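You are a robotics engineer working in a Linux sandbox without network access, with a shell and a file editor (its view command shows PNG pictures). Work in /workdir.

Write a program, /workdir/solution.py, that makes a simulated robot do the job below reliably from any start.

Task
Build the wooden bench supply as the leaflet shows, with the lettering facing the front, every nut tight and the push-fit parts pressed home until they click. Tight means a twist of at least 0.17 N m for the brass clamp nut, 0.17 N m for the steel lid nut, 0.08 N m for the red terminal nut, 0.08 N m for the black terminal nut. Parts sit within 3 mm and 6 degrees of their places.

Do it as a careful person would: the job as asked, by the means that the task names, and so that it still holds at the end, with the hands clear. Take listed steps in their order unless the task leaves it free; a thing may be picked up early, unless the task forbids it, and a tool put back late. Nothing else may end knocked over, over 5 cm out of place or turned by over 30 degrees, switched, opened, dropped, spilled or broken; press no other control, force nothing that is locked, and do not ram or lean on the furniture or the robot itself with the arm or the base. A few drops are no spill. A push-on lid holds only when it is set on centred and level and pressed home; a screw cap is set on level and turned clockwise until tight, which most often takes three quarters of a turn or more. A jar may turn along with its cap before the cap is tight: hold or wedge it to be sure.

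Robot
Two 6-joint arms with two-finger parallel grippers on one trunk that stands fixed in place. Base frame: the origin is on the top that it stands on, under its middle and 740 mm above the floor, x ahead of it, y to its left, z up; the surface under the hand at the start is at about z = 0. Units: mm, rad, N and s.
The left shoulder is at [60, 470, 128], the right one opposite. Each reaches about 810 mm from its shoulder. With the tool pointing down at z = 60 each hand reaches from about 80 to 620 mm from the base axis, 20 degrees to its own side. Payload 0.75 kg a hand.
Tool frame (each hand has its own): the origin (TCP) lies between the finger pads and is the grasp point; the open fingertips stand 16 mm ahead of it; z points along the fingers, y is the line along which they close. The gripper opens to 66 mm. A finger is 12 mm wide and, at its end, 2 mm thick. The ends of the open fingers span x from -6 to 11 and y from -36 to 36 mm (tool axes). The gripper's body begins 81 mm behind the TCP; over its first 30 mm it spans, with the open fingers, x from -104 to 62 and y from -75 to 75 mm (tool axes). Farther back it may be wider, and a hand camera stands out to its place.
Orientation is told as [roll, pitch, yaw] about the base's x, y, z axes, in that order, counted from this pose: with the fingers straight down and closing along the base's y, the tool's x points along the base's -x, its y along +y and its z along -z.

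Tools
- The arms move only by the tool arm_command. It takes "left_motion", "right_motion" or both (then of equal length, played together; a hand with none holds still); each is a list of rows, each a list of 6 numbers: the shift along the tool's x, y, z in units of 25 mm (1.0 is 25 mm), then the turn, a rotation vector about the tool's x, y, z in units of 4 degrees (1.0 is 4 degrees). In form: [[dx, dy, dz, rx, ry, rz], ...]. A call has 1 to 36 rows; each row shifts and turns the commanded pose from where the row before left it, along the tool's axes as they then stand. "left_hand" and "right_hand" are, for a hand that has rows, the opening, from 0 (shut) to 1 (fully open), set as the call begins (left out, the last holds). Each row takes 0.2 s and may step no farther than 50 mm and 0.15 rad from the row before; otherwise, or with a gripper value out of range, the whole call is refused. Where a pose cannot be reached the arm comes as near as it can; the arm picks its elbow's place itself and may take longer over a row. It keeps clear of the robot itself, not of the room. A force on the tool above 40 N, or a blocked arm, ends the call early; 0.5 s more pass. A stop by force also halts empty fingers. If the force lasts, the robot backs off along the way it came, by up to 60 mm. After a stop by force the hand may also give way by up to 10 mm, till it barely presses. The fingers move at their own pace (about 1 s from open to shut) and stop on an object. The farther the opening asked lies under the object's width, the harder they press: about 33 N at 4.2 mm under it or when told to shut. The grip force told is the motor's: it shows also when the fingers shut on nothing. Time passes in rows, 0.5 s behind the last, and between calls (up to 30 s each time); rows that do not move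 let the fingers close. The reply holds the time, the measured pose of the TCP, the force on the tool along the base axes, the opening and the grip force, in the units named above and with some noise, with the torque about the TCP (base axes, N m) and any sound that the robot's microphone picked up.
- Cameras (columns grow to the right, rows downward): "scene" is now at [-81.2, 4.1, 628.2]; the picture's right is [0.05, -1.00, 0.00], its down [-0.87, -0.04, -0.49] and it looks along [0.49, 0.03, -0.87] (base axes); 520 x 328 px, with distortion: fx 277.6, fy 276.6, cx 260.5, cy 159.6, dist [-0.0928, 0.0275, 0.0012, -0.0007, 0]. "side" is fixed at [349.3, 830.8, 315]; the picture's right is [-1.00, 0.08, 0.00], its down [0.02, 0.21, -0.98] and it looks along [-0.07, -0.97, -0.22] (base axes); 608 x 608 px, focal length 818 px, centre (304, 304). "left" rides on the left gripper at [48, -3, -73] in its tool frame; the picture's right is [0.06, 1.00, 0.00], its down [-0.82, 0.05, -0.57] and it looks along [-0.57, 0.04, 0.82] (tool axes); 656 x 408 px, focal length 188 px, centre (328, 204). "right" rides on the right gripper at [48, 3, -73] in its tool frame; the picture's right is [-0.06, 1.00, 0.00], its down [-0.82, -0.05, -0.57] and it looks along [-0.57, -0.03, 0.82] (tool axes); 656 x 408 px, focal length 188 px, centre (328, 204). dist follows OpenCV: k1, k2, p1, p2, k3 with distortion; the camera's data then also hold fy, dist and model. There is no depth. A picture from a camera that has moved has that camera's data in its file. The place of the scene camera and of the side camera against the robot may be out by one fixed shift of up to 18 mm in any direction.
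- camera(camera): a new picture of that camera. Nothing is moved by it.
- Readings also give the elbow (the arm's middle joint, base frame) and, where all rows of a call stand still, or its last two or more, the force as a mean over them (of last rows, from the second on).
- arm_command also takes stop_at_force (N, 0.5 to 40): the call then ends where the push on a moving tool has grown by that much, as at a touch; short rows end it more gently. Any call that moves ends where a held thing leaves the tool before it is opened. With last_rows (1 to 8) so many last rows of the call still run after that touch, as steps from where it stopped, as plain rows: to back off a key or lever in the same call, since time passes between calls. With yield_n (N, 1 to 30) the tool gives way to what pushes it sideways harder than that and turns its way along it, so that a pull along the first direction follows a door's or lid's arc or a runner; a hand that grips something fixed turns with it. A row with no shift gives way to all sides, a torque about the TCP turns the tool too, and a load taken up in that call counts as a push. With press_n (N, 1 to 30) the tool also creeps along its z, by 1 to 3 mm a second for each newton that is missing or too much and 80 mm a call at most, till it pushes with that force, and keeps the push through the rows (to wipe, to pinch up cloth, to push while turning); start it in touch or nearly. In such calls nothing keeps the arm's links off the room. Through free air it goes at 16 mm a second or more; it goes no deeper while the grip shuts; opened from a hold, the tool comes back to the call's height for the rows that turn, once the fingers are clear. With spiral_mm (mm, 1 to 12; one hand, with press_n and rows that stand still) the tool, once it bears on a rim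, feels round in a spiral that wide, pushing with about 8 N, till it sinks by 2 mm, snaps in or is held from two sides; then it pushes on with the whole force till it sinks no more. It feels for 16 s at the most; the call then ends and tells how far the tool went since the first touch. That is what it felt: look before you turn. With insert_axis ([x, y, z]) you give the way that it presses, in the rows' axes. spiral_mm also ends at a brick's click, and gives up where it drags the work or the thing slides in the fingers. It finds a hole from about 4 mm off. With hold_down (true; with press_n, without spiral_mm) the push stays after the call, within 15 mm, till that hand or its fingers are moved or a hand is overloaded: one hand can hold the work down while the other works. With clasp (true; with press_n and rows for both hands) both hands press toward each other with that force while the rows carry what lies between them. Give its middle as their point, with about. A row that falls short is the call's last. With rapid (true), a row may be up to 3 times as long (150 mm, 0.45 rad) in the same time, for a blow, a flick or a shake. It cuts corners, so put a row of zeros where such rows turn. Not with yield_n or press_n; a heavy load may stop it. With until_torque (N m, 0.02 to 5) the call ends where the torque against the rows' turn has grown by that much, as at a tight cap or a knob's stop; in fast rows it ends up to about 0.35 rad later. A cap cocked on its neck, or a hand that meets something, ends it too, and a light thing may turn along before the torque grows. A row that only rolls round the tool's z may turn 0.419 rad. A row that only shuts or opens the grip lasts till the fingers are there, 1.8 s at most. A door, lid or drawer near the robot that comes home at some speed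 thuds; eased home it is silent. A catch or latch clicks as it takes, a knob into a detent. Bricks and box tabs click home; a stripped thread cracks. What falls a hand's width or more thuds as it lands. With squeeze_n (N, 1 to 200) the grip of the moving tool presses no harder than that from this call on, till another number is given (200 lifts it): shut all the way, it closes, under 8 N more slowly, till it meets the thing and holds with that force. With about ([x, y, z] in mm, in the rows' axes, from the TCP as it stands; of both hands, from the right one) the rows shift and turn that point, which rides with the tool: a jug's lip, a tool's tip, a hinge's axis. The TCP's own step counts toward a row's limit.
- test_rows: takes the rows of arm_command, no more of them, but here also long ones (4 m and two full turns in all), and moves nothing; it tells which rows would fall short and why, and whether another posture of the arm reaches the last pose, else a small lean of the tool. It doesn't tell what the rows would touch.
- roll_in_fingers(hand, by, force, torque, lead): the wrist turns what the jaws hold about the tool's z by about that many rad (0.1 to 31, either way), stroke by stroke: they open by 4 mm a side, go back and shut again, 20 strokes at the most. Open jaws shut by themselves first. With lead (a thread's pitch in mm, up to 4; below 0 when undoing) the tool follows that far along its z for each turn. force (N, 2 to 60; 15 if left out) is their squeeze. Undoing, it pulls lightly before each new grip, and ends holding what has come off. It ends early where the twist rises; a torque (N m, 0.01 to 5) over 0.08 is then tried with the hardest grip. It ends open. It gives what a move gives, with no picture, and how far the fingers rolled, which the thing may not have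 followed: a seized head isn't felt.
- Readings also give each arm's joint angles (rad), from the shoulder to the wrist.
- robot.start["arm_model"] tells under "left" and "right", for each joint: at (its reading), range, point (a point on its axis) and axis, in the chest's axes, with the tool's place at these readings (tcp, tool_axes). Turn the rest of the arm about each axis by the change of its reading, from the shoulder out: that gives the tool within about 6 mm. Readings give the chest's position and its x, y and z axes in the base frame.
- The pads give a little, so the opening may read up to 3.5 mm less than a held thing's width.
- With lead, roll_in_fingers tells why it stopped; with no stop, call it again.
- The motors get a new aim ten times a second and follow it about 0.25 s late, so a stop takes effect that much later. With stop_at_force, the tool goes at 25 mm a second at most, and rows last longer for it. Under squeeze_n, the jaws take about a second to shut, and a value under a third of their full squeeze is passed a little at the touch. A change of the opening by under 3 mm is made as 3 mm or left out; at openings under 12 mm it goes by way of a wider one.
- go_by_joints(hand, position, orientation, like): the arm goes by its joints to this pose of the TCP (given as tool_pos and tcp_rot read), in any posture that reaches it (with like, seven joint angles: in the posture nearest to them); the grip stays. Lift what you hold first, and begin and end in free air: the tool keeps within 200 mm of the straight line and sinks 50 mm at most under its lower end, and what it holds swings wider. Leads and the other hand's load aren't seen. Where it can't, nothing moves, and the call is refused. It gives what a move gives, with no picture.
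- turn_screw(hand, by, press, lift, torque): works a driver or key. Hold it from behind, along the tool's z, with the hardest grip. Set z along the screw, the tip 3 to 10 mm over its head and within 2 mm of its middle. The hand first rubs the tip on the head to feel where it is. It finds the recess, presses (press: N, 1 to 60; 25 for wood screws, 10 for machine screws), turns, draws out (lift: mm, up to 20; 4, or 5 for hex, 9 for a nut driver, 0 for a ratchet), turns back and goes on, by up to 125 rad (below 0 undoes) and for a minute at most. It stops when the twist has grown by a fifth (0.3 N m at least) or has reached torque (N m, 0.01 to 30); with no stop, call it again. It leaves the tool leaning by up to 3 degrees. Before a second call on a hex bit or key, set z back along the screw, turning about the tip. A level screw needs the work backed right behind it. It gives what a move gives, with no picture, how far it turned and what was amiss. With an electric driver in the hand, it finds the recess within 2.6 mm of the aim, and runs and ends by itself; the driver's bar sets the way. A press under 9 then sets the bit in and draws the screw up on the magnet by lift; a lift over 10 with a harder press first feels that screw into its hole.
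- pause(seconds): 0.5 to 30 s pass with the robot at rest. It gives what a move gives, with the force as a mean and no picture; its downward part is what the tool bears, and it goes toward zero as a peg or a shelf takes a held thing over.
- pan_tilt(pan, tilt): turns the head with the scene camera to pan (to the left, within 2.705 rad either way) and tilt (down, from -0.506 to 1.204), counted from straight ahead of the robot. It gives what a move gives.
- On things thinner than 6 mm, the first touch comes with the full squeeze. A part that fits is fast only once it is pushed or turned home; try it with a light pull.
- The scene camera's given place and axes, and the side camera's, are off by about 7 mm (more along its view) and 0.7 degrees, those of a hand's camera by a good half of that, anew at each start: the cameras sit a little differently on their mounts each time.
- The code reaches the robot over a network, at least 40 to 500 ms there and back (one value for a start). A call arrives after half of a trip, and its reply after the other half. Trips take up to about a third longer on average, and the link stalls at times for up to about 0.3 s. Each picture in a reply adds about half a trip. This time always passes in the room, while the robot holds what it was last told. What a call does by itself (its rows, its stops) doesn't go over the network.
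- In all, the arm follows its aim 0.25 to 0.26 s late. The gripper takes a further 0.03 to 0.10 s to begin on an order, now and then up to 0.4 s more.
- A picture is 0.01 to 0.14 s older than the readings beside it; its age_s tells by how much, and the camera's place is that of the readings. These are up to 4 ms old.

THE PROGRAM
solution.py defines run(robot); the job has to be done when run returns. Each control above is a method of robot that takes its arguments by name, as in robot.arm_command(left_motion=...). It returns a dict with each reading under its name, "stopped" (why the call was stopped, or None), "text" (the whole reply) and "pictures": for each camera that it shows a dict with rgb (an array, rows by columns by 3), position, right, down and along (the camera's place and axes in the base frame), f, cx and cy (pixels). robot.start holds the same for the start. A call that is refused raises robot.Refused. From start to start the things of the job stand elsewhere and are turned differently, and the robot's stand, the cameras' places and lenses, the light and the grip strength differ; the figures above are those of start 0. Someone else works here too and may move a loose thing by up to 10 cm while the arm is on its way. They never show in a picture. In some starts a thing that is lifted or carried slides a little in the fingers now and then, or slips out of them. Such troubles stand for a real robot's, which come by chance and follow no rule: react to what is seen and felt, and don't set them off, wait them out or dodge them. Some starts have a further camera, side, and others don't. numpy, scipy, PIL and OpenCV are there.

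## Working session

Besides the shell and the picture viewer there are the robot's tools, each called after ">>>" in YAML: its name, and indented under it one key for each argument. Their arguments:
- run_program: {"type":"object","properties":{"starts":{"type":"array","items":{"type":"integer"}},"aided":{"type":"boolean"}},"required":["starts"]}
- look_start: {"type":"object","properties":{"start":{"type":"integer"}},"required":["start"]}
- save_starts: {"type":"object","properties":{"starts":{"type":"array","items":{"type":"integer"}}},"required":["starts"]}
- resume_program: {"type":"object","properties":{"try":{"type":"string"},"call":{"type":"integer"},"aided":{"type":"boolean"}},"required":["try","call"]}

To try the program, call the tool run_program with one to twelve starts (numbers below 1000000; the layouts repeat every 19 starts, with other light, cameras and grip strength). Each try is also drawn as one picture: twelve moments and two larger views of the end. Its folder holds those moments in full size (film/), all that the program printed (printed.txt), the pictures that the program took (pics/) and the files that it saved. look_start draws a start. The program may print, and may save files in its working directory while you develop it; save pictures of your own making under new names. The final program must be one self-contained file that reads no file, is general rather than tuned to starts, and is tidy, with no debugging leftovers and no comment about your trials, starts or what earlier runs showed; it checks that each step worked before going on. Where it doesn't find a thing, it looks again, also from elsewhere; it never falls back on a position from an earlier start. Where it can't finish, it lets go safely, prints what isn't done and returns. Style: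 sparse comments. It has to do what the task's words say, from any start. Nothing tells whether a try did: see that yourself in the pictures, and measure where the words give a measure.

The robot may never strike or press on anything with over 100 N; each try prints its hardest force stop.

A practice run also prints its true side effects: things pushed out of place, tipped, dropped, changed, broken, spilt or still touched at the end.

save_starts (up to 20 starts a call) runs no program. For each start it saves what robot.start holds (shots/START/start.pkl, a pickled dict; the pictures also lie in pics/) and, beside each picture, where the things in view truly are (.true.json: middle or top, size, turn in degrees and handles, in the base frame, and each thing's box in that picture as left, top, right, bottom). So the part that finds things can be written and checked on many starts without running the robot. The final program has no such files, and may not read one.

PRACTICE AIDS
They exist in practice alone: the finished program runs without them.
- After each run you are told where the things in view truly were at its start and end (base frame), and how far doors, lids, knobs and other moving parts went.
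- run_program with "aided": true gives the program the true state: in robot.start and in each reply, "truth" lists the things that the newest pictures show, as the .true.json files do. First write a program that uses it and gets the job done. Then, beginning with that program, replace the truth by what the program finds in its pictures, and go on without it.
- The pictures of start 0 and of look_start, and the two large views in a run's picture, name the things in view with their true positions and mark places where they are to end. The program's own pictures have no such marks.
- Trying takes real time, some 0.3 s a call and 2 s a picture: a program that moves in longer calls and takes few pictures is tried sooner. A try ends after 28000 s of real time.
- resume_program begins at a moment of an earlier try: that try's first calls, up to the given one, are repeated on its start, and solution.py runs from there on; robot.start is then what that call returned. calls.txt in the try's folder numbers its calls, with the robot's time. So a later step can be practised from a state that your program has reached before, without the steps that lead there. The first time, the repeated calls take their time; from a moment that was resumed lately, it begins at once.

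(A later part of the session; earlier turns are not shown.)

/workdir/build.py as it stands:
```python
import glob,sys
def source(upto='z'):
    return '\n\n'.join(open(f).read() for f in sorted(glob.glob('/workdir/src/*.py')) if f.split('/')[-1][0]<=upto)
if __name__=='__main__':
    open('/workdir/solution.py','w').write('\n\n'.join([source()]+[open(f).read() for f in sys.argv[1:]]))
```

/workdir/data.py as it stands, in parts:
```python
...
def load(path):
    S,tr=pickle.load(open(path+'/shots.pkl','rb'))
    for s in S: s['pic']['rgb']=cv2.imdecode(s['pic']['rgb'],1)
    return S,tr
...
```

```bash
cd /workdir && cat xdev.py xskill.py e8.py nt.sh res.sh show.py
```

```text
np.set_printoptions(precision=1,suppress=True,linewidth=200)
import pickle,os,re,time
NAMES={'transformer':'ring transformer','disc':'steel clamp disc','brass nut':'brass clamp nut','board':'green regulator board','heat sink':'finned heat sink','capacitor':'blue smoothing capacitor','back panel':'black back panel','front panel':'cream front panel','lid':'plywood supply lid','lid nut':'steel lid nut','voltmeter':'black panel voltmeter','outlet':'blue charging outlet','switch':'red rocker switch','knob':'white voltage knob','case':'plywood supply case'}
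def pack(v,tag):
    return dict(tag=tag,h=v.arm.hand,png=cv2.imencode('.png',v.rgb)[1],gains=np.ones(3),pose=v.pose,tool=v.tool,gap=v.gap,f=v.f,centre=v.centre)
def g6(A,B): return gap6(A,B)*[1,1,1,1/DEG,1/DEG,1/DEG]
class Overtime(Exception): pass
LIMIT=[1e18]
class Spy:
    def __init__(s,robot,n=0): s.r,s.n,s.start,s.Refused,s.truth,s.log=robot,n,robot.start,robot.Refused,robot.start.get('truth',[]),open('log.txt','w');s.rec=open('rec.pkl','wb')
    def __getattr__(s,k):
        def f(**a):
            if time.time()>LIMIT[0]: raise Overtime()
            s.n+=1;r=getattr(s.r,k)(**a)
            if k!='camera': pickle.dump((s.n,k,a,{x:y for x,y in r.items() if x not in('pictures','truth','text')}),s.rec);s.rec.flush()
            if r.get('truth'):
                s.truth=r['truth']
                for t in s.truth:
                    if 'case' in t['name']:
                        c=np.r_[t['centre'][:2],t['yaw']]
                        if 'c' in vars(s) and abs(c-s.c).max()>1.5: note('   ! case moved',c-s.c,'by call',s.n);abs(c-s.c).max()>8 and print('   ! case moved',c-s.c,'by call',s.n)
                        if 'c' not in vars(s) or abs(c-s.c).max()>1.5: s.c=c
            if re.search('crack|thud',r['text']): print('  #',s.n,extra(r)[-60:])
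            if k!='camera': s.log.write(f"#{s.n} {k} { {x:(len(y) if x.endswith('motion') else y) for x,y in a.items()} }\n{r['text']}\n");s.log.flush()
            return r
        return f
def extra(r): return ' | '.join(l for l in r['text'].split('\n') if not re.match(r'(time_s|left[_ ]|right[_ ]|chest|head pan|stops so far|$)',l))
def note(*a):
    with open('notes.txt','a') as f: print(*a,file=f)
SHOTS=[0]
def shot(name,views,items,size=330):
    ims=[]
    for view in views:
        uvs=[view.project(apply(T,Outline(view,s,T,(),1.5).points)) for s,T in items]
        u=uvs[0] if len(uvs[0]) else np.array([[0,0],view.size]);c=(u.min(0)+u.max(0))/2;r=max((u.max(0)-u.min(0)).max()/2+14,30);k=size/2/r
        im=cv2.warpAffine(np.clip(view.rgb[...,::-1],0,255).astype(np.uint8),np.array([[-k,0,size/2+c[0]*k],[0,-k,size/2+c[1]*k]]),(size,size),flags=cv2.INTER_CUBIC)
        for j,uv in enumerate(uvs):
            for p in np.rint((c-uv)*k+size/2).astype(int):
                if 0<=p.min() and p.max()<size: im[p[1],p[0]]=[(0,255,255),(255,0,255),(255,255,0)][j%3]
        for col,w in(((0,0,0),3),((255,255,255),1)): cv2.putText(im,name,(3,14),0,.45,col,w)
        ims.append(im)
    SHOTS[0]+=1;os.makedirs('o',exist_ok=True);cv2.imwrite(f'o/{SHOTS[0]:03d}_{name.split()[0]}.png',np.hstack(ims))
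def save(job,tag):
    ids={id(t):k for k,t in enumerate(job.world.things+job.arms)}
    pickle.dump(dict(n=job.link.robot.n,arms=[{k:v for k,v in vars(a).items() if k not in('link','held','hold')} for a in job.arms],held=[ids.get(id(a.held)) for a in job.arms],holds=[a.hold and vars(a.hold) for a in job.arms],
        things=[(ids.get(id(t.parent)),{k:v for k,v in vars(t).items() if k in('local','done','turn','fast','last_seen')}) for t in job.world.things],elbow=dict(ELBOW_OUT),
        leaflet=[(s.low,s.high) for t in job.world.things if t.name=='leaflet' for s in t.shape.solids]),open(f'ck_{tag}.pkl','wb'));note('ck',tag,job.link.robot.n)
def load_job(job,d):
    if d['leaflet']: job.world.add_fixture('leaflet',[Solid(a,b,WHITE) for a,b in d['leaflet']])
    allt=job.world.things+job.arms;ELBOW_OUT.update(d['elbow'])
    for a,v,h,g in zip(job.arms,d['arms'],d['held'],d['holds']):
        vars(a).update(v);a.held=None if h is None else allt[h]
        if g:
            a.hold=Grip.__new__(Grip);vars(a.hold).update(g)
            if h is not None and hasattr(allt[h],'seat'): a.hold=next((k for k in seat_grips(allt[h]) if np.allclose(k.pose,a.hold.pose)),a.hold)
    for t,(p,v) in zip(job.world.things,d['things']): vars(t).update(v);t.parent=None if p is None else allt[p]
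    return job
def restore(robot,path):
    d=pickle.load(open(path,'rb'));spy=Spy(robot,d['n']);spy.start=dict(robot.start,pictures={h:spy.camera(camera=h)['pictures'][h] for h in SIDE})
    if 'left_tool_pos' not in spy.start: spy.start=dict(spy.pause(seconds=.5),pictures=spy.start['pictures'])
    return load_job(Job(spy),d)
def tpose(t): return shift(*t['centre'][:2])@spin(Z,t['yaw'])
def from_truth(job,tr):
    W=job.world;tr=list(tr)
    for p in W.parts:
        t=next((t for t in tr if t['name']==NAMES.get(p.name)),None)
        if t is None: continue
        tr.remove(t);T=tpose(t)@shift(z=t['foot_top_z'][0])
        p.pose=T@{'board':shift(z=1.6),'lid':shift(z=7),'voltmeter':shift(z=14),'heat sink':shift(z=9)@spin(X,103)@shift(z=-12.5),'capacitor':shift(0,12.5,11)@spin(X,90),
          'switch':shift(z=7.7)@spin(Y,-82),'outlet':shift(0,-2,7.8)@spin(X,79)}.get(p.name,np.eye(4))
        if p.name=='front panel': W.rack.pose=tpose(t)
    for p in W.parts:
        if p.name in('heat sink','capacitor','switch','outlet') and p.local is not None:
            T=p.nearest_rest(p.pose);p.pose=raised(T,min(W.support(p,T),6))
def true_in_case(job,name):
    r=job.link.robot;r.camera(camera='scene');c=[t for t in r.truth if t['name']==NAMES['case']][0]
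    return [(apply(inv(tpose(c)),t['centre']).round(1).tolist(),'yaw',round(wrap(t['yaw']-c['yaw'])),'tilt',t['tilt'],t['foot_top_z']) for t in r.truth if t['name']==NAMES[name]],c['centre'][:2],c['yaw']
def part(job,name,k=0): return [p for p in job.world.parts if p.name==name][k]
import traceback
def hook(cls,name,after,before=lambda *a,**k:None):
    f=getattr(cls,name)
    def g(*a,**k):
        b=before(*a,**k);r=f(*a,**k);after(r,b,*a,**k);return r
    setattr(cls,name,g)
JOB=[None]
def N(): return '#%d'%JOB[0].link.robot.n
def perr(p): return g6(np.eye(4),inv(p.seated)@p.pose)
def keep(name,V,**more):
    os.makedirs('k',exist_ok=True);W=JOB[0].world
    pickle.dump(dict(views=[pack(v,name) for v in V],poses=[None if t.local is None else t.pose for t in W.things],held=[isinstance(t.parent,Arm) for t in W.things],truth=JOB[0].link.robot.truth,**more),open(f'k/{JOB[0].link.robot.n:04d}_{name.replace(" ","_")}.pkl','wb'))
def _m(ok,P0,job,p,V,*a,**k):
    s=Finder(job.world,V).judge(p,p.pose)[0];shot(f'{p.name} pick {s:.2f} {N()}',V,[(p.shape,p.pose)]);note(N(),f' measure {p.name} {ok} {s:.2f}',g6(P0,p.pose));keep('measure '+p.name,V,before=P0)
hook(Hands,'measure',_m,lambda job,p,*a,**k:p.pose)
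def _t(F,P0,job,p,V,*a,**k): shot(p.name+' host %.2f '%F.score+N(),V,[(p.shape,p.pose)]);note(N(),f'   track {p.name} {F.score:.2f} n{F.count:.0f}',g6(P0,p.pose))
hook(Hands,'track',_t,lambda job,p,*a,**k:p.pose)
def _h(F,L,job,arm,v): p=arm.held;shot(p.name+' held %.2f '%F.score+N(),[v],[(p.shape,v.tool@p.local)]);note(N(),f'   hold {F.score:.2f}',g6(L,p.local),arm.get('finger_gap'));keep('hold '+p.name,[v],before=L,local=p.local)
hook(Hands,'check_hold',_h,lambda job,arm,v:arm.held.local)
def _c(e,n,arm,*a,**k):
    if arm.held: note(N(),f'  close_in({arm.link.robot.n-n})',perr(arm.held) if hasattr(arm.held,'seat') else '')
hook(Arm,'close_in',_c,lambda arm,*a,**k:arm.link.robot.n)
hook(Arm,'dip',lambda r,b,arm,mm,*a,**k:(mm>0.5 or not k) and note(N(),'     dip %.1f'%mm,*a,perr(arm.held)[:3] if arm.held else arm.pose[:3,3],arm.get('ft_force').round(),extra(arm.link.reply)))
hook(Assembly,'observe',lambda r,b,job,arm,*a,**k:note('     seen',perr(arm.held)))
hook(Arm,'roll',lambda r,b,arm,to,*a,**k:arm.held and note(N(),'     roll %.2f lag %.3f tw %.2f'%(arm.rolled,SIDE[arm.hand]*arm.aim[5]-arm.rolled,arm.twist),perr(arm.held)[:3],arm.get('ft_force').round(),arm.get('finger_gap'),extra(arm.link.reply)[:70]))
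def truths(p): return [t for t in JOB[0].link.robot.truth if t['name']==NAMES.get(p.name)]
hook(Assembly,'nut_height',lambda r,b,job,arm,p:note(N(),'   nut at %.1f'%r,[t['foot_top_z'] for t in truths(p)]))
def _i(F,b,job,arm,p): shot(p.name+' inspect %.2f '%F.score+N(),[o.view for o in F.outlines] or [arm.look()],[(p.shape,p.pose)]);note(N(),'  inspect %.2f'%F.score,perr(p));keep('inspect '+p.name,[o.view for o in F.outlines])
hook(Assembly,'inspect',_i)
def _f(r,b,job,p,arm,g,*a): note(N(),'fetch',p.name,arm.hand,r,'lean %.0f'%tilt_of(arm.pose[:3,2],-Z),g6(inv(g.pose),p.local) if r else '')
hook(Hands,'fetch',_f)
for _n in('put_down','hand_over','find','find_case','press','lower','present'): hook(Job,_n,lambda r,b,job,*a,_n=_n,**k:note(N(),_n,'done'))
def _s(r,b,arm,*a,**k):
    e=extra(arm.link.reply)
    if e and 'torque grew' not in e and not e.startswith(('right joints','left joints')): note(N(),'      !',e[:200])
hook(Arm,'send',_s)
hook(Assembly,'present',lambda *a:None,lambda job,arm:save(job,'held%d'%job.world.parts.index(arm.held)))
import collections
STAT=collections.Counter()
for _c,_n in((Job,'put_down'),(Job,'find'),(Job,'press'),(Job,'find_case'),(Job,'stroke'),(Job,'tighten'),(Job,'fetch')): hook(_c,_n,lambda *a,**k:None,lambda *a,_n=_n,**k:STAT.update([_n]))
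hook(Arm,'close_in',lambda r,b,arm,T,*a,**k:a[1:2]==(3.0,) and STAT.update(['probe']))
def verdict(job,p):
    "true misfit of a part, in the case's frame"
    r=job.link.robot;c=[t for t in r.truth if t['name']==NAMES['case']];U=truths(p)
    if not c or not U: return ''
    C=tpose(c[0]);S=inv(job.world.case.pose)@p.seated;k=apply(S,p.shape.corners);m=(k.min(0)+k.max(0))/2
    t=min(U,key=lambda t:norm(apply(inv(C),t['centre'])-m));d=apply(inv(C),t['centre'])-m
    return 'true %.0f %.0f %.0f yaw %s tilt %s'%(*d,'-' if p.turns is ANY_TURN else round(wrap(t['yaw']-c[0]['yaw'])),t['tilt'])
def _d(r,t0,job,p):
    line=' '.join([N(),p.name,'snap'*p.fast,verdict(job,p),'%.0fs'%(time.time()-t0),*(f'{k}{v}' for k,v in STAT.items() if v>1 or k not in('fetch','probe'))]);STAT.clear()
    print(line,file=open('sum.txt','a'));note('==',line);save(job,'done%d'%job.world.parts.index(p))
hook(Job,'install',_d,lambda job,p:time.time())
_fit=Job.fit_part
def _fp(job,p):
    try: return _fit(job,p)
    except Trouble as e: note(N(),'TROUBLE',e);print(N(),p.name,'TROUBLE',e,file=open('sum.txt','a'));raise
Job.fit_part=_fp
def begin(robot):
    if os.path.exists('/workdir/resume.txt'):
        JOB[0]=restore(robot,open('/workdir/resume.txt').read().strip());return JOB[0]
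    job=JOB[0]=Job(Spy(robot));job.prepare();print('missing',[p.name for p in job.world.parts if p.local is None],ELBOW_OUT);save(job,'prep');return job
ATTEMPTS=3
LATE={39,41,47,49}
def run(robot):
    t0=time.time();job=begin(robot);m=re.search(r'start(\d+)',os.getcwd());n=int(m[1]) if m else int(robot.start['left_tool_pos'][0]*10)
    late=n in LATE and not os.path.exists('/workdir/resume.txt');print('late'*late,os.getcwd())
    for k,p in enumerate(job.world.parts):
        if not p.done and not(late and 0<k<6):
            LIMIT[0]=min(time.time()+1200,t0+3300)
            try: job.install(p)
            except Exception as e:
                print(N(),p.name,type(e).__name__,'' if isinstance(e,(Trouble,Overtime)) else traceback.format_exc()[-500:]);STAT.clear()
                if time.time()>t0+3200 or k in(0,3,8): return
                LIMIT[0]=1e18;job.finish()
#!/bin/bash
# nt.sh run from to [filter-out]
awk -v a=$2 -v b=$3 '{if (match($0,/^#[0-9]+/)) n=substr($0,2,RLENGTH-1)+0; if(n>=a&&n<=b) print}' /workdir/runs/*$1/notes.txt | grep -v "${4:-^ck}" | sed 's/  */ /g; s/\[ /[/g; s/-0\. /0 /g; s/\. / /g; s/\.\]/]/g' | cut -c1-120
#!/bin/bash
# res.sh run tag script : resume from a checkpoint
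cd /workdir; p=$(ls -d runs/$1* | tail -1); echo /workdir/$p/ck_$2.pkl > resume.txt; python3 build.py xdev.py xskill.py $3
python3 -c "
import pickle;print('$p'[5:],pickle.load(open('$p/ck_$2.pkl','rb'))['n'])"
import sys,glob,cv2,numpy as np
# show.py run pattern... : overlays of a run side by side
run=sorted(glob.glob('/workdir/runs/*'+sys.argv[1]))[-1];size=260
fs=sorted({f for p in sys.argv[2:] or [''] for f in glob.glob(f'{run}/o/*{p}*')})
t=[]
for f in fs:
    im=cv2.imread(f);h=im.shape[0];t+=[cv2.resize(im[:,k:k+h],(size,size),interpolation=cv2.INTER_AREA) for k in range(0,im.shape[1],h)]
n=min(6,len(t));t+=[t[0]*0]*(-len(t)%n)
cv2.imwrite('/workdir/v/a.png',np.vstack([np.hstack(t[k:k+n]) for k in range(0,len(t),n)]));print(len(fs))
```

```bash
cd /workdir && ls runs | tail -8; for r in 39 41 47; do echo == $r; cat runs/032_start$r/sum.txt | cut -c1-130; done; ./nt.sh 032_start39 470 625 | head -90
```

```text
031_start47
031_start48
031_start49
032_start38
032_start39
032_start41
032_start42
032_start47
== 39
#145 transformer  true -1 0 -0 yaw - tilt 0 63s
#208 back panel TROUBLE the back panel is not on its seat
#312 back panel TROUBLE the back panel did not go home
#327 back panel TROUBLE the back panel did not come between the fingers
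#392 front panel  true 0 -1 0 yaw 1 tilt 0 121s press1
#465 lid TROUBLE the case was not seen where it had been
#502 lid TROUBLE the case was not seen where it had been
#524 lid  true 1 -1 3 yaw 1 tilt 0 281s press3 find_case2
#620 lid nut TROUBLE the lid nut slipped out of the fingers
#699 lid nut TROUBLE the left arm was stopped on its way
#702 lid nut TROUBLE the left arm was stopped on its way
#705 lid nut TROUBLE the left arm was stopped on its way
#711 outlet TROUBLE the left arm was stopped on its way
#714 outlet TROUBLE the left arm was stopped on its way
#717 outlet TROUBLE the left arm was stopped on its way
#723 voltmeter TROUBLE the left arm was stopped on its way
#726 voltmeter TROUBLE the left arm was stopped on its way
#729 voltmeter TROUBLE the left arm was stopped on its way
#735 switch TROUBLE the left arm was stopped on its way
#738 switch TROUBLE the left arm was stopped on its way
#741 switch TROUBLE the left arm was stopped on its way
#747 red nut TROUBLE the left arm was stopped on its way
#750 red nut TROUBLE the left arm was stopped on its way
#753 red nut TROUBLE the left arm was stopped on its way
#759 black nut TROUBLE the left arm was stopped on its way
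#762 black nut TROUBLE the left arm was stopped on its way
#765 black nut TROUBLE the left arm was stopped on its way
#771 knob TROUBLE the left arm was stopped on its way
#774 knob TROUBLE the left arm was stopped on its way
#777 knob TROUBLE the left arm was stopped on its way
== 41
#167 transformer  true -1 -1 -0 yaw - tilt 0 78s
#240 back panel  true 1 0 1 yaw -180 tilt 1 129s
#319 front panel TROUBLE the front panel is not on its seat
#377 front panel TROUBLE the case was not seen where it had been
#467 front panel TROUBLE the front panel was not found
#562 lid TROUBLE the lid did not go home
#591 lid  true 0 0 3 yaw 0 tilt 0 217s press2
#668 lid nut TROUBLE the lid nut slipped out of the fingers
#875 lid nut TROUBLE the lid nut would not go in
#1109 lid nut TROUBLE the right arm was stopped on its way
#1112 lid nut TROUBLE the right arm was stopped on its way
#1121 outlet TROUBLE the right arm was stopped on its way
#1124 outlet TROUBLE the right arm was stopped on its way
#1127 outlet TROUBLE the right arm was stopped on its way
#1133 voltmeter TROUBLE the right arm was stopped on its way
#1136 voltmeter TROUBLE the right arm was stopped on its way
#1139 voltmeter TROUBLE the right arm was stopped on its way
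#1145 switch TROUBLE the right arm was stopped on its way
#1148 switch TROUBLE the right arm was stopped on its way
#1151 switch TROUBLE the right arm was stopped on its way
#1157 red nut TROUBLE the right arm was stopped on its way
#1160 red nut TROUBLE the right arm was stopped on its way
#1163 red nut TROUBLE the right arm was stopped on its way
#1169 black nut TROUBLE the right arm was stopped on its way
#1172 black nut TROUBLE the right arm was stopped on its way
#1175 black nut TROUBLE the right arm was stopped on its way
#1181 knob TROUBLE the right arm was stopped on its way
#1210 knob TROUBLE the case was not seen where it had been
#1252 knob TROUBLE the case was not seen where it had been
== 47
#137 transformer  true -0 0 -0 yaw - tilt 0 58s
#178 back panel  true -0 0 2 yaw 0 tilt 1 88s
#239 front panel  true -1 -0 0 yaw 0 tilt 0 106s press1
#296 lid  true -0 -0 3 yaw 0 tilt 0 93s press1
#454 lid nut TROUBLE the case was not seen where it had been
#469 lid nut TROUBLE the case was not seen where it had been
#508 lid nut TROUBLE the case was not seen where it had been
#537 outlet TROUBLE the right arm was stopped on its way
#556 outlet TROUBLE the right arm was stopped on its way
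#562 outlet TROUBLE the right arm was stopped on its way
#597 voltmeter TROUBLE the case was not seen where it had been
#612 voltmeter TROUBLE the case was not seen where it had been
#676 voltmeter TROUBLE the case was not seen where it had been
#677 switch TROUBLE no grip was found for the switch
#688 switch TROUBLE no grip was found for the switch
#699 switch TROUBLE no grip was found for the switch
#740 red nut TROUBLE the red nut slipped out of the fingers
#797 red nut TROUBLE the red nut was not found
#808 red nut TROUBLE no grip was found for the red nut
#834 black nut TROUBLE the case was not seen where it had been
#847 black nut TROUBLE the case was not seen where it had been
#888 black nut TROUBLE the case was not seen where it had been
#928 knob TROUBLE the case was not seen where it had been
#986 knob snap true 7 1 8 yaw - tilt 9 199s put_down1 find_case1 press2
#470 track case 0.39 n79 [-0.7 -0.1 1.6 0 -0.1 0.2]
#477 dip 3.6 2 0 [0.1 1.2 3.6] [-3 3 10] 
#478 dip 3.6 4 0 [0 1.4 3.6] [-2 5 10] 
#479 dip 3.6 5 1.2 [0 1.2 3.4] [-1 0 16] 
#480 dip 3.4 8 2 [0.2 1.2 2.5] [0 -1 20] 
#481 dip 2.5 11 2 [0.7 1.1 0.8] [0 0 21] 
#481 lower done
#486 track case 0.41 n63 [-0.6 -0.3 -0.2 -0.3 0.1 -0.4]
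#486 inspect 0.63 [0.8 0.4 2.2 0.2 0 0.3]
#502 find_case done
#502 TROUBLE the case was not seen where it had been
#507 track case 0.34 n86 [0.4 0.1 0.7 0.1 -0.1 0.3]
#515 dip 2.2 2 0 [0.9 1.1 2.2] [-1 1 7] 
#516 dip 2.2 4 0 [0.9 1.1 2.2] [-1 3 8] 
#517 dip 2.2 5 1.2 [1.6 1.4 2.2] [-2 2 10] 
 ! case moved [2 1 1] by call 518
#518 dip 2.2 8 2 [2.1 1.4 1.6] [-4 5 10] 
#519 dip 1.6 11 2 [2.5 1.1 0.7] [-1 2 17] 
#519 lower done
#524 track case 0.45 n64 [-0.2 -0.3 -0.1 0 0.1 -0.2]
#524 inspect 0.63 [0.6 0.5 1.5 0.2 -0.1 0.6]
== #524 lid true 1 -1 3 yaw 1 tilt 0 281s press3 find_case2
#529 measure lid nut True 0.72 [9.1 -8.8 2.1 0 0 0 ]
#529 fetch lid nut left False lean 0 
#535 measure lid nut True 0.64 [-0.9 -1.9 -1.9 0 0 0 ]
#549 hold 0.63 [-0.1 -0.1 -0.1 -0.1 -0.9 0 ] 20.8
#549 fetch lid nut right True lean 0 [1 -0.1 1.2 -0.1 -0.5 0 ]
#551 hold 0.68 [0 -0.1 -0.2 -0.1 -0.1 0 ] 20.8
#554 close_in(2) [187.5 -58.6 -74.4 0.6 0 15.6]
#555 dip 5.0 2 [187.7 -58.9 -76.7] [-1 -2 7] 
#558 put_down done
#564 measure lid nut True 0.58 [1.4 0.8 1.5 0 0 0 ]
#576 hold 0.52 [1.1 -0.2 0.2 -0.3 -1.3 0 ] 20.6
#576 fetch lid nut left True lean 1 [2.1 -0.2 -1.1 -0.3 -0.1 0 ]
#578 hold 0.50 [-0.1 -0.1 0.2 -0.1 0 0 ] 20.6
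#578 track case 0.61 n178 [1.4 0.5 0.6 0.4 -0.4 0.5]
#580 hold 0.49 [0.1 0 -0.1 0 -0.2 0 ] 20.6
#580 track lid 0.55 n498 [-0.4 -0.1 1 -0.5 -0.2 -0.1]
#580 present done
#589 close_in(8) [-0.5 -0.4 20.1 -0.9 0.3 0.1]
#590 dip 6.3 2 [-1.2 -1.8 14.9] [0 2 5] 
#591 dip 0.5 2.5 2.5 [-2.5 -4 15.1] [-3 2 4] 
#592 dip 2.0 5 0 [-2.3 -4 15 ] [-4 3 10] 
#593 hold 0.43 [-0.1 0 0.1 0 -0.1 0 ] 20.6
#593 track lid 0.54 n372 [0.1 0.3 0.1 -0.1 0.1 0 ]
 seen [-2.6 -4.2 14.9 -0.7 -0.1 -0.1]
#594 dip -5.0 [-2 -5.4 16.5] [5 -5 -0] 
#599 close_in(5) [-0.4 0.2 18.8 -0.3 0.3 0.1]
#600 dip 5.0 2 [1.4 -0.2 14.6] [0 -1 6] 
#601 dip 0.5 2.5 2.5 [3.7 -0.4 14.7] [-2 1 5] 
#602 dip 2.0 5 0 [3.6 -0.6 14.7] [0 1 8] 
#603 dip 2.0 6 2 [4 -1.3 14.4] [0 0 9] 
#604 dip -5.0 [5.5 -0.1 19 ] [3 -4 -0] 
#611 close_in(7) [1.3 -2 18.8 -0.3 0.2 0.1]
#612 dip 5.0 2 [1.2 -1.2 11.6] [-1 3 -0] 
#613 hold 0.41 [0.1 0 0 0 0.7 0 ] 20.6
#613 track lid 0.54 n349 [0.1 0 0.1 0 0.1 0 ]
 seen [1.1 -1.2 11.5 0.7 0.5 -0.3]
#616 track lid 0.53 n434 [-0.2 -0.4 -0.3 0.2 0.3 0.1]
#616 nut at 13.7 [[0.0, 15.0], [81.0, 96.0]]
#620 TROUBLE the lid nut slipped out of the fingers
```

```bash
cd /workdir && python3 - <<'E'
import pickle,glob
for f in sorted(glob.glob('runs/032_start39/k/*'))[::1]:
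    n=int(f.split('/')[-1][:4])
    if n in(524,613,529) or n<140 and 'measure' in f:
        d=pickle.load(open(f,'rb'))
        for t in d['truth']:
            if any(k in t['name'] for k in('lid','case')): print(n,{k:v for k,v in t.items() if k in('name','centre','size','foot_top_z','yaw','tilt')})
E
ls runs/032_start39/o | sed -n '55,100p' | tr '\n' ' '; ./nt.sh 032_start41 592 700 | grep -v "hold\|track" | head -50
```

```text
105 {'name': 'plywood supply case', 'centre': [221.0, 48.0, 46.0], 'size': [150.0, 170.0, 92.0], 'yaw': -84.0, 'tilt': 0, 'foot_top_z': [0.0, 92.0]}
105 {'name': 'plywood supply lid', 'centre': [325.0, -145.0, 17.0], 'size': [150.0, 170.0, 34.0], 'yaw': -100.0, 'tilt': 0, 'foot_top_z': [0.0, 34.0]}
105 {'name': 'steel lid nut', 'centre': [381.0, 157.0, 8.0], 'size': [22.0, 21.0, 15.0], 'yaw': 78.0, 'tilt': 0, 'foot_top_z': [0.0, 15.0]}
105 {'name': 'steel lid nut', 'centre': [355.0, -11.0, 8.0], 'size': [22.0, 21.0, 15.0], 'yaw': -7.0, 'tilt': 0, 'foot_top_z': [0.0, 15.0]}
524 {'name': 'plywood supply case', 'centre': [233.0, 74.0, 46.0], 'size': [150.0, 170.0, 92.0], 'yaw': -75.0, 'tilt': 0, 'foot_top_z': [0.0, 92.0]}
524 {'name': 'plywood supply lid', 'centre': [232.0, 73.0, 89.0], 'size': [150.0, 170.0, 34.0], 'yaw': -74.0, 'tilt': 0, 'foot_top_z': [72.0, 106.0]}
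524 {'name': 'steel lid nut', 'centre': [381.0, 158.0, 8.0], 'size': [22.0, 21.0, 15.0], 'yaw': 78.0, 'tilt': 0, 'foot_top_z': [0.0, 15.0]}
524 {'name': 'steel lid nut', 'centre': [364.0, -20.0, 8.0], 'size': [22.0, 21.0, 15.0], 'yaw': -3.0, 'tilt': 0, 'foot_top_z': [0.0, 15.0]}
529 {'name': 'plywood supply case', 'centre': [233.0, 74.0, 46.0], 'size': [150.0, 170.0, 92.0], 'yaw': -75.0, 'tilt': 0, 'foot_top_z': [0.0, 92.0]}
529 {'name': 'plywood supply lid', 'centre': [232.0, 73.0, 89.0], 'size': [150.0, 170.0, 34.0], 'yaw': -74.0, 'tilt': 0, 'foot_top_z': [72.0, 106.0]}
529 {'name': 'steel lid nut', 'centre': [381.0, 158.0, 8.0], 'size': [22.0, 21.0, 15.0], 'yaw': 78.0, 'tilt': 0, 'foot_top_z': [0.0, 15.0]}
529 {'name': 'steel lid nut', 'centre': [364.0, -20.0, 8.0], 'size': [22.0, 21.0, 15.0], 'yaw': -3.0, 'tilt': 0, 'foot_top_z': [0.0, 15.0]}
613 {'name': 'plywood supply case', 'centre': [233.0, 74.0, 46.0], 'size': [150.0, 170.0, 92.0], 'yaw': -75.0, 'tilt': 0, 'foot_top_z': [0.0, 92.0]}
613 {'name': 'plywood supply lid', 'centre': [232.0, 73.0, 89.0], 'size': [150.0, 170.0, 34.0], 'yaw': -74.0, 'tilt': 0, 'foot_top_z': [72.0, 106.0]}
613 {'name': 'steel lid nut', 'centre': [381.0, 158.0, 8.0], 'size': [22.0, 21.0, 15.0], 'yaw': 78.0, 'tilt': 0, 'foot_top_z': [0.0, 15.0]}
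613 {'name': 'steel lid nut', 'centre': [279.0, 143.0, 97.0], 'size': [22.0, 21.0, 15.0], 'yaw': 54.0, 'tilt': 3, 'foot_top_z': [88.0, 105.0]}
055_lid.png 056_lid.png 057_lid.png 058_case.png 059_lid.png 060_case.png 061_lid.png 062_case.png 063_case.png 064_lid.png 065_case.png 066_case.png 067_lid.png 068_case.png 069_case.png 070_lid.png 071_case.png 072_case.png 073_lid.png 074_lid.png 075_lid.png 076_lid.png 077_lid.png 078_lid.png 079_lid.png 080_lid.png 081_case.png 082_lid.png 083_lid.png 084_lid.png 085_lid.png 086_lid.png 087_lid.png 088_lid.png 089_lid.png 090_lid.png 091_lid.png 092_lid.png 093_lid.png 094_lid.png #597 measure lid nut True 0.71 [-1 0.2 1.8 0 0 0 ]
#611 fetch lid nut right True lean 20 [-1.6 0 -0.9 0 0.1 0 ]
#619 close_in(5) [37.5 -308.8 -74.5 0 0.8 138.7]
#620 dip 5.0 2 [36.8 -308.8 -74.6] [0 -8 6] 
#623 put_down done
#629 measure lid nut True 0.66 [-1.1 -1.1 0.7 0 -0.1 0 ]
#639 fetch lid nut left True lean 1 [0.2 0 -1.7 -0.1 -1.3 0 ]
#643 present done
#649 close_in(5) [0.9 0.2 18.3 0.3 -0.1 -0.2]
#650 dip 4.5 2 [1.5 2.1 14.8] [0 -1 3] 
#651 dip 0.5 2.5 2.5 [2.5 3 14.8] [1 -1 6] 
#652 dip 2.0 5 0 [2.7 3.1 14.8] [1 -2 13] 
 seen [2.8 3.7 15.6 2.2 -0.2 -0.4]
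#654 dip -5.0 [2.7 2.3 17.9] [4 -5 -0] 
#656 close_in(2) [0 0.7 19.8 0.8 0.5 0.2]
#657 dip 6.0 2 [0 2.8 12.9] [-5 5 -0] 
 seen [0.4 2.6 12.6 0.4 0.4 0.2]
#660 roll 2.80 lag 0.005 tw 0.08 [-0.7 1.6 3.6] [-6 6 -0] 21.0 
#663 nut at 12.5 [[0.0, 15.0], [80.0, 95.0]]
#668 TROUBLE the lid nut slipped out of the fingers
#681 find done
#686 measure lid nut True 0.58 [-0.5 0.7 -1.6 1.6 1 0 ]
#695 fetch lid nut left True lean 0 [1.1 -0.1 -2 -0.1 1.8 0 ]
#700 present done
```

```bash
cd /workdir && ./nt.sh 032_start38 200 330 | grep -v "hold\|track" | head -60; ls runs/032_start47 runs/032_start47/film; tail -30 runs/032_start47/printed.txt | cut -c1-200
```

```text
#204 close_in(7) [0.1 -0.4 16.8 0.1 -0.1 -0.1]
#205 dip 6.8 2 [0.6 0 10.3] [0 0 1] 
#206 dip 0.5 2.5 2.5 [0.6 0.6 5.9] [-2 3 1] 
 seen [0.2 0.3 5.5 -0.2 -0.1 0.3]
#208 dip 2.0 2 0 [0.7 0.7 2.8] [1 -2 1] 
#208 lower done
#213 inspect 0.50 [0 0.1 1.5 0.6 1.3 0 ]
== #213 disc true 1 1 -0 yaw - tilt 0 92s probe2
#218 measure brass nut True 0.45 [-0.5 -0.1 0.2 0.1 0 0.1]
#227 fetch brass nut left True lean 0 [-0.3 0 -1.8 0 -2.5 0 ]
#231 present done
#238 close_in(6) [0.2 -0.6 12.5 0.5 -0.3 0 ]
#239 dip 5.0 2 [-1.3 -0.2 11.7] [0 1 5] 
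#240 dip 0.5 2.5 2.5 [-0.1 0.2 10.4] [-3 2 -0] 
#241 dip 2.0 5 0 [0.1 -0.1 7.6] [0 0 5] 
 seen [0.6 0.9 8.2 -0.9 0.2 -0.4]
#243 dip -5.0 [1 -1 13.4] [1 -2 -4] 
#246 close_in(3) [-0.4 0 13.6 0.6 -0.3 -0.1]
 ! case moved [0 2 1] by call 247
#247 dip 6.1 2 [0.6 -0.6 8 ] [0 -2 7] 
#248 dip 0.5 2.5 2.5 [0.6 -0.5 7.8] [0 0 8] 
#249 dip 2.0 5 0 [0.6 -0.5 7.7] [-4 3 11] 
#250 dip 2.0 6 2 [0.4 -0.6 7.4] [0 0 12] 
 seen [0.6 0.9 7.8 -1 -0.1 -0.3]
#252 dip -5.0 [0.4 0.4 8 ] [4 -7 -2] 
#255 close_in(3) [-1.5 0.6 13.7 0.4 0.2 0.1]
#256 dip 6.2 2 [-1.6 0.6 12 ] [-4 7 5] 
#257 dip 0.5 2.5 2.5 [-2.2 2.5 11.9] [2 -4 8] 
#258 dip 2.0 5 0 [-2.2 2.5 11.7] [2 -3 14] 
#259 dip -5.0 [-1.9 0.9 13.8] [6 -9 -1] 
#262 close_in(3) [-1.1 -1.6 11.8 0 -0.1 0 ]
#263 dip 4.3 2 [-1.5 -0.6 11.8] [-1 4 7] 
#264 dip 0.5 2.5 2.5 [0.6 0.4 7.8] [-2 1 3] 
#265 dip 2.0 5 0 [0.5 0.3 7.8] [-5 6 7] 
 seen [0.4 1 7.4 3.3 -0.4 0 ]
#268 roll 2.79 lag 0.006 tw 0.14 [0.1 1.5 4.2] [-2 4 6] 22.0 
#271 nut at 6.5 [[52.0, 68.0]]
#276 roll 2.80 lag 0.005 tw 0.09 [-0.2 -0.2 5 ] [-1 4 4] 22.0 
#279 nut at 6.0 [[51.0, 67.0]]
#285 roll 2.79 lag 0.007 tw 0.07 [-0.3 -0.1 4.9] [-3 2 8] 22.3 
#288 nut at 5.1 [[50.0, 66.0]]
#294 roll 2.80 lag -0.003 tw 0.11 [0.2 0.4 3.1] [2 -4 12] 22.0 
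#297 nut at 4.1 [[49.0, 65.0]]
#299 roll 2.80 lag -0.004 tw 0.06 [0.1 -0.2 2.2] [-4 4 8] 22.0 
#302 nut at 3.3 [[48.0, 64.0]]
#308 roll 2.80 lag 0.002 tw 0.07 [-0.3 -0.1 1.7] [-2 0 7] 22.0 
#311 nut at 2.1 [[48.0, 64.0]]
#316 roll 1.19 lag 0.000 tw -0.24 [1.1 0 1.2] [1 0 1] 22.0 stopped in row 21 (left hand): the torque grew by the amount 
 ! case moved [1 3 0] by call 318
 ! case moved [128 376 126] by call 319
#321 ! stopped in row 4 (left hand): the force on the tool passed its limit at 43 N (the readings are from after the sto
 ! case moved [3 0 0] by call 322
#322 ! stopped in row 7 (left hand): the force on the tool passed its limit at 43 N (the readings are from after the sto
#323 ! stopped in row 7 (left hand): the force on the tool passed its limit at 42 N (the readings are from after the sto
#324 ! stopped in row 7 (left hand): the force on the tool passed its limit at 43 N (the readings are from after the sto
#325 ! stopped in row 2 (left hand): the force on the tool passed its limit at 48 N (the readings are from after the sto
#326 ! stopped in row 2 (left hand): the force on the tool passed its limit at 63 N (the readings are from after the sto
#327 ! stopped in row 2 (left hand): the force on the tool passed its limit at 50 N (the readings are from after the sto
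#327 close_in(6) [-153.9 -393.2 -3.3 -0.9 4.4 -101.2]
#328 dip 5.0 2 [-153.8 -393.1 -3.6] [-3 0 16] 
runs/032_start47:
calls.txt
ck_done0.pkl
ck_done16.pkl
ck_done6.pkl
ck_done7.pkl
ck_done8.pkl
ck_prep.pkl
film
film.png
k
log.txt
notes.txt
o
pics
printed.txt
rec.pkl
solution.py
sum.txt

runs/032_start47/film:
00_0s.png
01_46s.png
02_89s.png
03_147s.png
04_265s.png
05_418s.png
06_577s.png
07_799s.png
08_987s.png
09_1219s.png
10_1429s.png
11_1687s.png
   ! case moved [-14.  -2.   0.] by call 554
   ! case moved [9. 2. 0.] by call 556
While fitting the outlet: the right arm was stopped on its way.
While fitting the outlet: the right arm was stopped on its way.
#564 outlet Trouble 
Not done: disc, brass nut, board, heat sink, capacitor, lid nut, lid nut, outlet, voltmeter, switch, red nut, black nut, knob.
While fitting the voltmeter: the case was not seen where it had been.
While fitting the voltmeter: the case was not seen where it had been.
   ! case moved [-9. 18.  4.] by call 662
While fitting the voltmeter: the case was not seen where it had been.
#676 voltmeter Trouble 
Not done: disc, brass nut, board, heat sink, capacitor, lid nut, lid nut, outlet, voltmeter, switch, red nut, black nut, knob.
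While fitting the switch: no grip was found for the switch.
While fitting the switch: no grip was found for the switch.
While fitting the switch: no grip was found for the switch.
#699 switch Trouble 
Not done: disc, brass nut, board, heat sink, capacitor, lid nut, lid nut, outlet, voltmeter, switch, red nut, black nut, knob.
While fitting the red nut: the red nut slipped out of the fingers.
   ! case moved [-7.  9.  3.] by call 742
   ! case moved [-9.  5.  1.] by call 743
While fitting the red nut: the red nut was not found.
While fitting the red nut: no grip was found for the red nut.
#808 red nut Trouble 
Not done: disc, brass nut, board, heat sink, capacitor, lid nut, lid nut, outlet, voltmeter, switch, red nut, black nut, knob.
While fitting the black nut: the case was not seen where it had been.
While fitting the black nut: the case was not seen where it had been.
While fitting the black nut: the case was not seen where it had been.
#888 black nut Trouble 
Not done: disc, brass nut, board, heat sink, capacitor, lid nut, lid nut, outlet, voltmeter, switch, red nut, black nut, knob.
While fitting the knob: the case was not seen where it had been.
```

```bash
cd /workdir && python3 show.py 032_start39 073_ 074_ 085_ 087_ 088_ 089_ 090_ 091_ 092_ 093_ 094_
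```

```text
11
```

View /workdir/v/a.png

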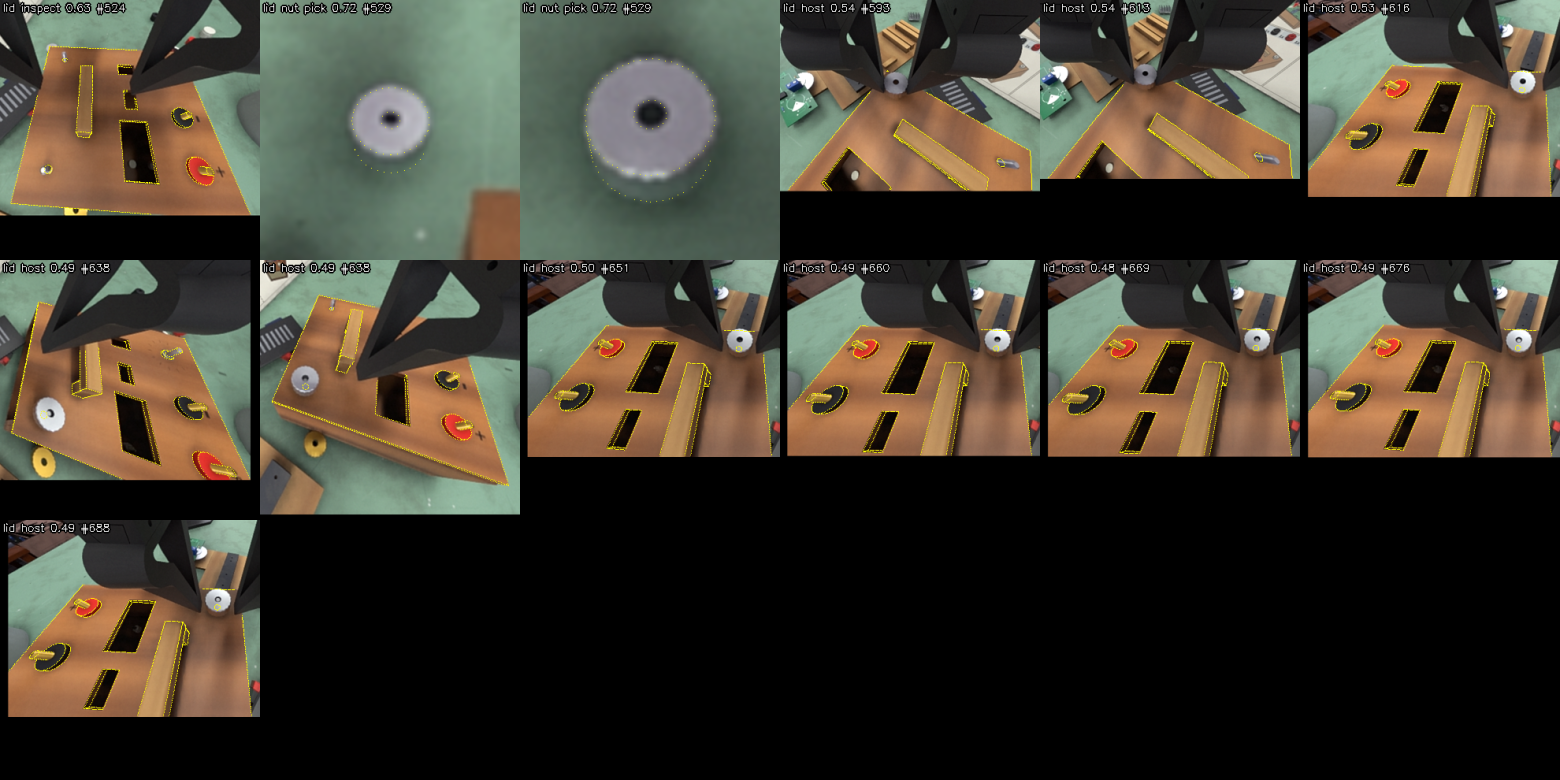

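```bash
cd /workdir && ls runs/032_start47/pics | wc -l; ls runs/032_start47/pics | awk -F_ '{print $2}' | sort | uniq -c; ls runs/032_start47/film runs/032_start39/film | tr '\n' ' '; python3 -c "
from PIL import Image
print(Image.open('runs/032_start47/film/06_577s.png').size,Image.open('runs/032_start47/film.png').size)"
```

```text
522
     92 left.json
     92 left.png
    166 right.json
    166 right.png
      2 scene.json
      2 scene.png
      1 side.json
      1 side.png
runs/032_start39/film: 00_0s.png 01_37s.png 02_101s.png 03_146s.png 04_245s.png 05_381s.png 06_527s.png 07_807s.png 08_952s.png 09_1113s.png 10_1370s.png 11_1540s.png  runs/032_start47/film: 00_0s.png 01_46s.png 02_89s.png 03_147s.png 04_265s.png 05_418s.png 06_577s.png 07_799s.png 08_987s.png 09_1219s.png 10_1429s.png 11_1687s.png (640, 400) (1280, 1000)
```

View /workdir/runs/032_start47/film/06_577s.png

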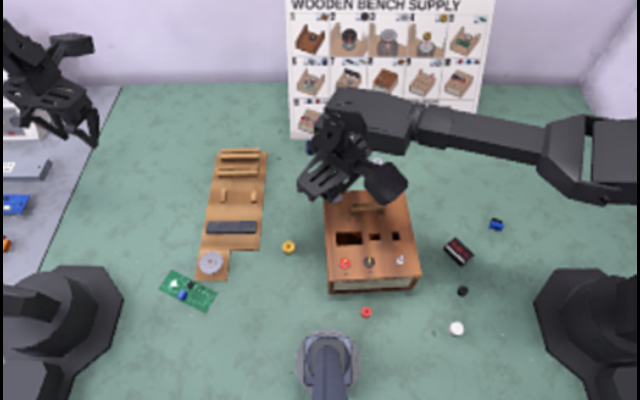

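```bash
cd /workdir && cat data.py | head -60; cat off.py; ls runs/032_start47/pics | sed -n '300,340p' | grep png | tr '\n' ' '; ls runs/032_start47/k | tr '\n' ' ' | cut -c1-1500
```

```text
import os
from dev import *
def rpose(r,h): return frame(r[h+'_tool_pos'],Rotation.from_euler('xyz',r[h+'_tcp_rot']).as_matrix()@DOWN)
def load(path):
    S,tr=pickle.load(open(path+'/shots.pkl','rb'))
    for s in S: s['pic']['rgb']=cv2.imdecode(s['pic']['rgb'],1)
    return S,tr
def tpose(t): return shift(*t['centre'][:2])@spin(Z,t['yaw'])
def mask(v,T,gap):
    uv=np.mgrid[2:408:4,2:656:4][::-1].reshape(2,-1).T
    hit=cast_all(v,[(fingers(gap),T)],uv)[3].reshape(102,164)>=0
    v.blind=cv2.resize(cv2.dilate(hit.astype(np.uint8),np.ones((3,3))),(656,408),interpolation=cv2.INTER_NEAREST)
def balance(views):
    M=Mosaic(views,0,step=6);g=M.rgb[M.seen];g=g[(g[:,1]>g[:,0]*1.05)&(g[:,1]>g[:,2]*.97)&(g.min(1)>50)];return np.float32(MAT_COLOUR/np.median(g,0))
def views12(st):
    S,tr=load(f'runs/012_start{st}');C=pickle.load(open(f'v/cal{st}.pkl','rb'))[0];V=[]
    for s,c in zip(S[1:],C):
        if s['tag']=='gap': continue
        v=View(s['pic']);v.pose=c[2];v.hand=s['h'];mask(v,c[3],66);V.append(v)
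    for h in SIDE:
        g=balance([v for v in V if v.hand==h])
        for v in V:
            if v.hand==h: v.balance(g)
    return V,tr
def crop(v,c,half,size=300):
    u=v.project(np.array(c,float));z=apply(inv(v.pose),c)[2];r=half*v.f/z
    M=np.array([[-size/2/r,0,size/2+u[0]*size/2/r],[0,-size/2/r,size/2+u[1]*size/2/r]])
    return np.clip(cv2.warpAffine(v.rgb,M,(size,size),flags=cv2.INTER_CUBIC),0,255).astype(np.uint8)[...,::-1].copy()
def nearest(V,c,n,r=20):
    V=[v for v in V if v.sees(v.project(np.array(c)+r*np.array([[0,0,0],[1,0,0],[-1,0,0],[0,1,0],[0,-1,0]]))).all()]
    return sorted(V,key=lambda v:norm(v.pose[:3,3]-c))[:n]
def named(tr,n): return [t for t in tr if n in t['name']][0]
def rectify(v,T,x0,x1,y0,y1,z,s=8,grid=10):
    x,y=np.meshgrid(np.arange(x0,x1,1/s),np.arange(y1,y0,-1/s));uv=v.project(apply(T,np.dstack([x,y,x*0+z]))).astype(np.float32)
    im=np.clip(cv2.remap(v.rgb,uv,None,cv2.INTER_CUBIC),0,255).astype(np.uint8)[...,::-1].copy()
    if grid:
        for a in range(int(np.ceil(x0/grid))*grid,int(x1),grid):
            cv2.putText(im,str(a),(int((a-x0)*s)-8,10),0,.33,(0,255,255),1)
            for b in range(int(np.ceil(y0/grid))*grid,int(y1),grid): cv2.drawMarker(im,(int((a-x0)*s),int((y1-b)*s)),(0,255,255),0,4)
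        for b in range(int(np.ceil(y0/grid))*grid,int(y1),grid): cv2.putText(im,str(b),(0,int((y1-b)*s)+3),0,.33,(0,255,255),1)
    return im
def unpack(d):
    v=View(dict(rgb=cv2.imdecode(d['png'],1),f=d['f'],cx=d['centre'][0]+.5,cy=d['centre'][1]+.5,position=d['pose'][:3,3],right=d['pose'][:3,0],down=d['pose'][:3,1],along=d['pose'][:3,2]),d['gains'])
    v.gains=d['gains'];v.tool,v.gap,v.tag,v.hand=d['tool'],d['gap'],d['tag'],d['h'];v.hide([(fingers(v.gap),v.tool)]);return v
def views(path,tag=None): return [unpack(d) for d in pickle.load(open(path+'/views.pkl','rb')) if tag is None or d['tag']==tag]
def truth_of(st,name):
    return [x for x in json.load(open(f'/workdir/shots/{st}/pics/000_scene.true.json'))['things'] if name in x['name']]
def seeing(V,c,r,n):
    W=[v for v in V if v.sees(v.project(c+r*np.array([[0,0,0],[1,0,0],[-1,0,0],[0,1,0],[0,-1,0]]))).all()]
    return sorted(W,key=lambda v:norm(v.pose[:3,3]-c))[:n]
def sheet(ims,n,size=240,name='a'):
    ims=[cv2.resize(i,(size,size),interpolation=cv2.INTER_AREA) for i in ims];ims+=[ims[0]*0]*(-len(ims)%n)
    cv2.imwrite(f'/workdir/v/{name}.png',np.vstack([np.hstack(ims[k:k+n]) for k in range(0,len(ims),n)]))
def survey_data(st):
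    if st<19:
        V,tr=views12(st);return V,tr,None
    p=glob.glob(f'runs/*_start{st}/views.pkl')[-1][:-10];V=views(p);C,_,tr=pickle.load(open(p+'/truth.pkl','rb'))
    G=[]
    for h in SIDE:
        W=[v for v in V if v.hand==h];g=white_balance(W)
import pickle,os,sys
from build import source
exec(source()+open('/workdir/xdev.py').read())
class Dummy:
    Refused=RuntimeError
    start=pickle.load(open('/workdir/shots/0/start.pkl','rb'))
def offline(path): return load_job(Job(Dummy()),pickle.load(open(path,'rb')))
608_right.png 614_right.png 623_right.png 625_right.png 636_right.png 638_right.png 643_left.png 645_left.png 647_left.png 649_left.png 651_left.png 654_right.png 658_left.png 660_left.png 662_left.png 664_left.png 666_left.png 669_right.png 680_right.png 682_right.png 692_right.png 0104_measure_transformer.pkl 0113_hold_transformer.pkl 0115_hold_transformer.pkl 0117_hold_transformer.pkl 0126_hold_transformer.pkl 0137_inspect_transformer.pkl 0143_measure_back_panel.pkl 0151_hold_back_panel.pkl 0153_hold_back_panel.pkl 0155_hold_back_panel.pkl 0165_hold_back_panel.pkl 0178_inspect_back_panel.pkl 0183_measure_front_panel.pkl 0195_hold_front_panel.pkl 0197_hold_front_panel.pkl 0199_hold_front_panel.pkl 0209_hold_front_panel.pkl 0221_inspect_front_panel.pkl 0239_inspect_front_panel.pkl 0244_measure_lid.pkl 0254_hold_lid.pkl 0258_hold_lid.pkl 0260_hold_lid.pkl 0269_hold_lid.pkl 0279_inspect_lid.pkl 0296_inspect_lid.pkl 0302_measure_lid_nut.pkl 0313_hold_lid_nut.pkl 0315_hold_lid_nut.pkl 0317_hold_lid_nut.pkl 0327_hold_lid_nut.pkl 0382_hold_lid_nut.pkl 0399_measure_lid_nut.pkl 0415_measure_lid_nut.pkl 0431_measure_lid_nut.pkl 0440_hold_lid_nut.pkl 0442_hold_lid_nut.pkl 0457_hold_lid_nut.pkl 0472_hold_lid_nut.pkl 0486_measure_lid_nut.pkl 0494_hold_lid_nut.pkl 0496_hold_lid_nut.pkl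 0511_hold_lid_nut.pkl 0524_measure_outlet.pkl 0535_hold_outlet.pkl 0541_hold_outlet.pkl 0572_measure_voltmeter.pkl 0583_hold_voltmeter.pkl 0585_hold_voltmeter.pkl 0600_hold_voltmeter.pkl 0615_hold_voltmeter.pkl 0627_measure_voltmeter.pkl 0637_hold_voltmeter.pkl 0639_hold_voltmeter.pkl 0641_hold_voltmeter.pkl 0653_hold_voltmeter.pkl 0660_inspect_voltmeter.pkl 0705_measure_red_nut.pkl 0714_hold_red_nut.pkl 0716_hold_red_nut.pkl 0718_hold_red_nut.pkl 0730_hold_red_nut.pkl 0814_measure_bl
```

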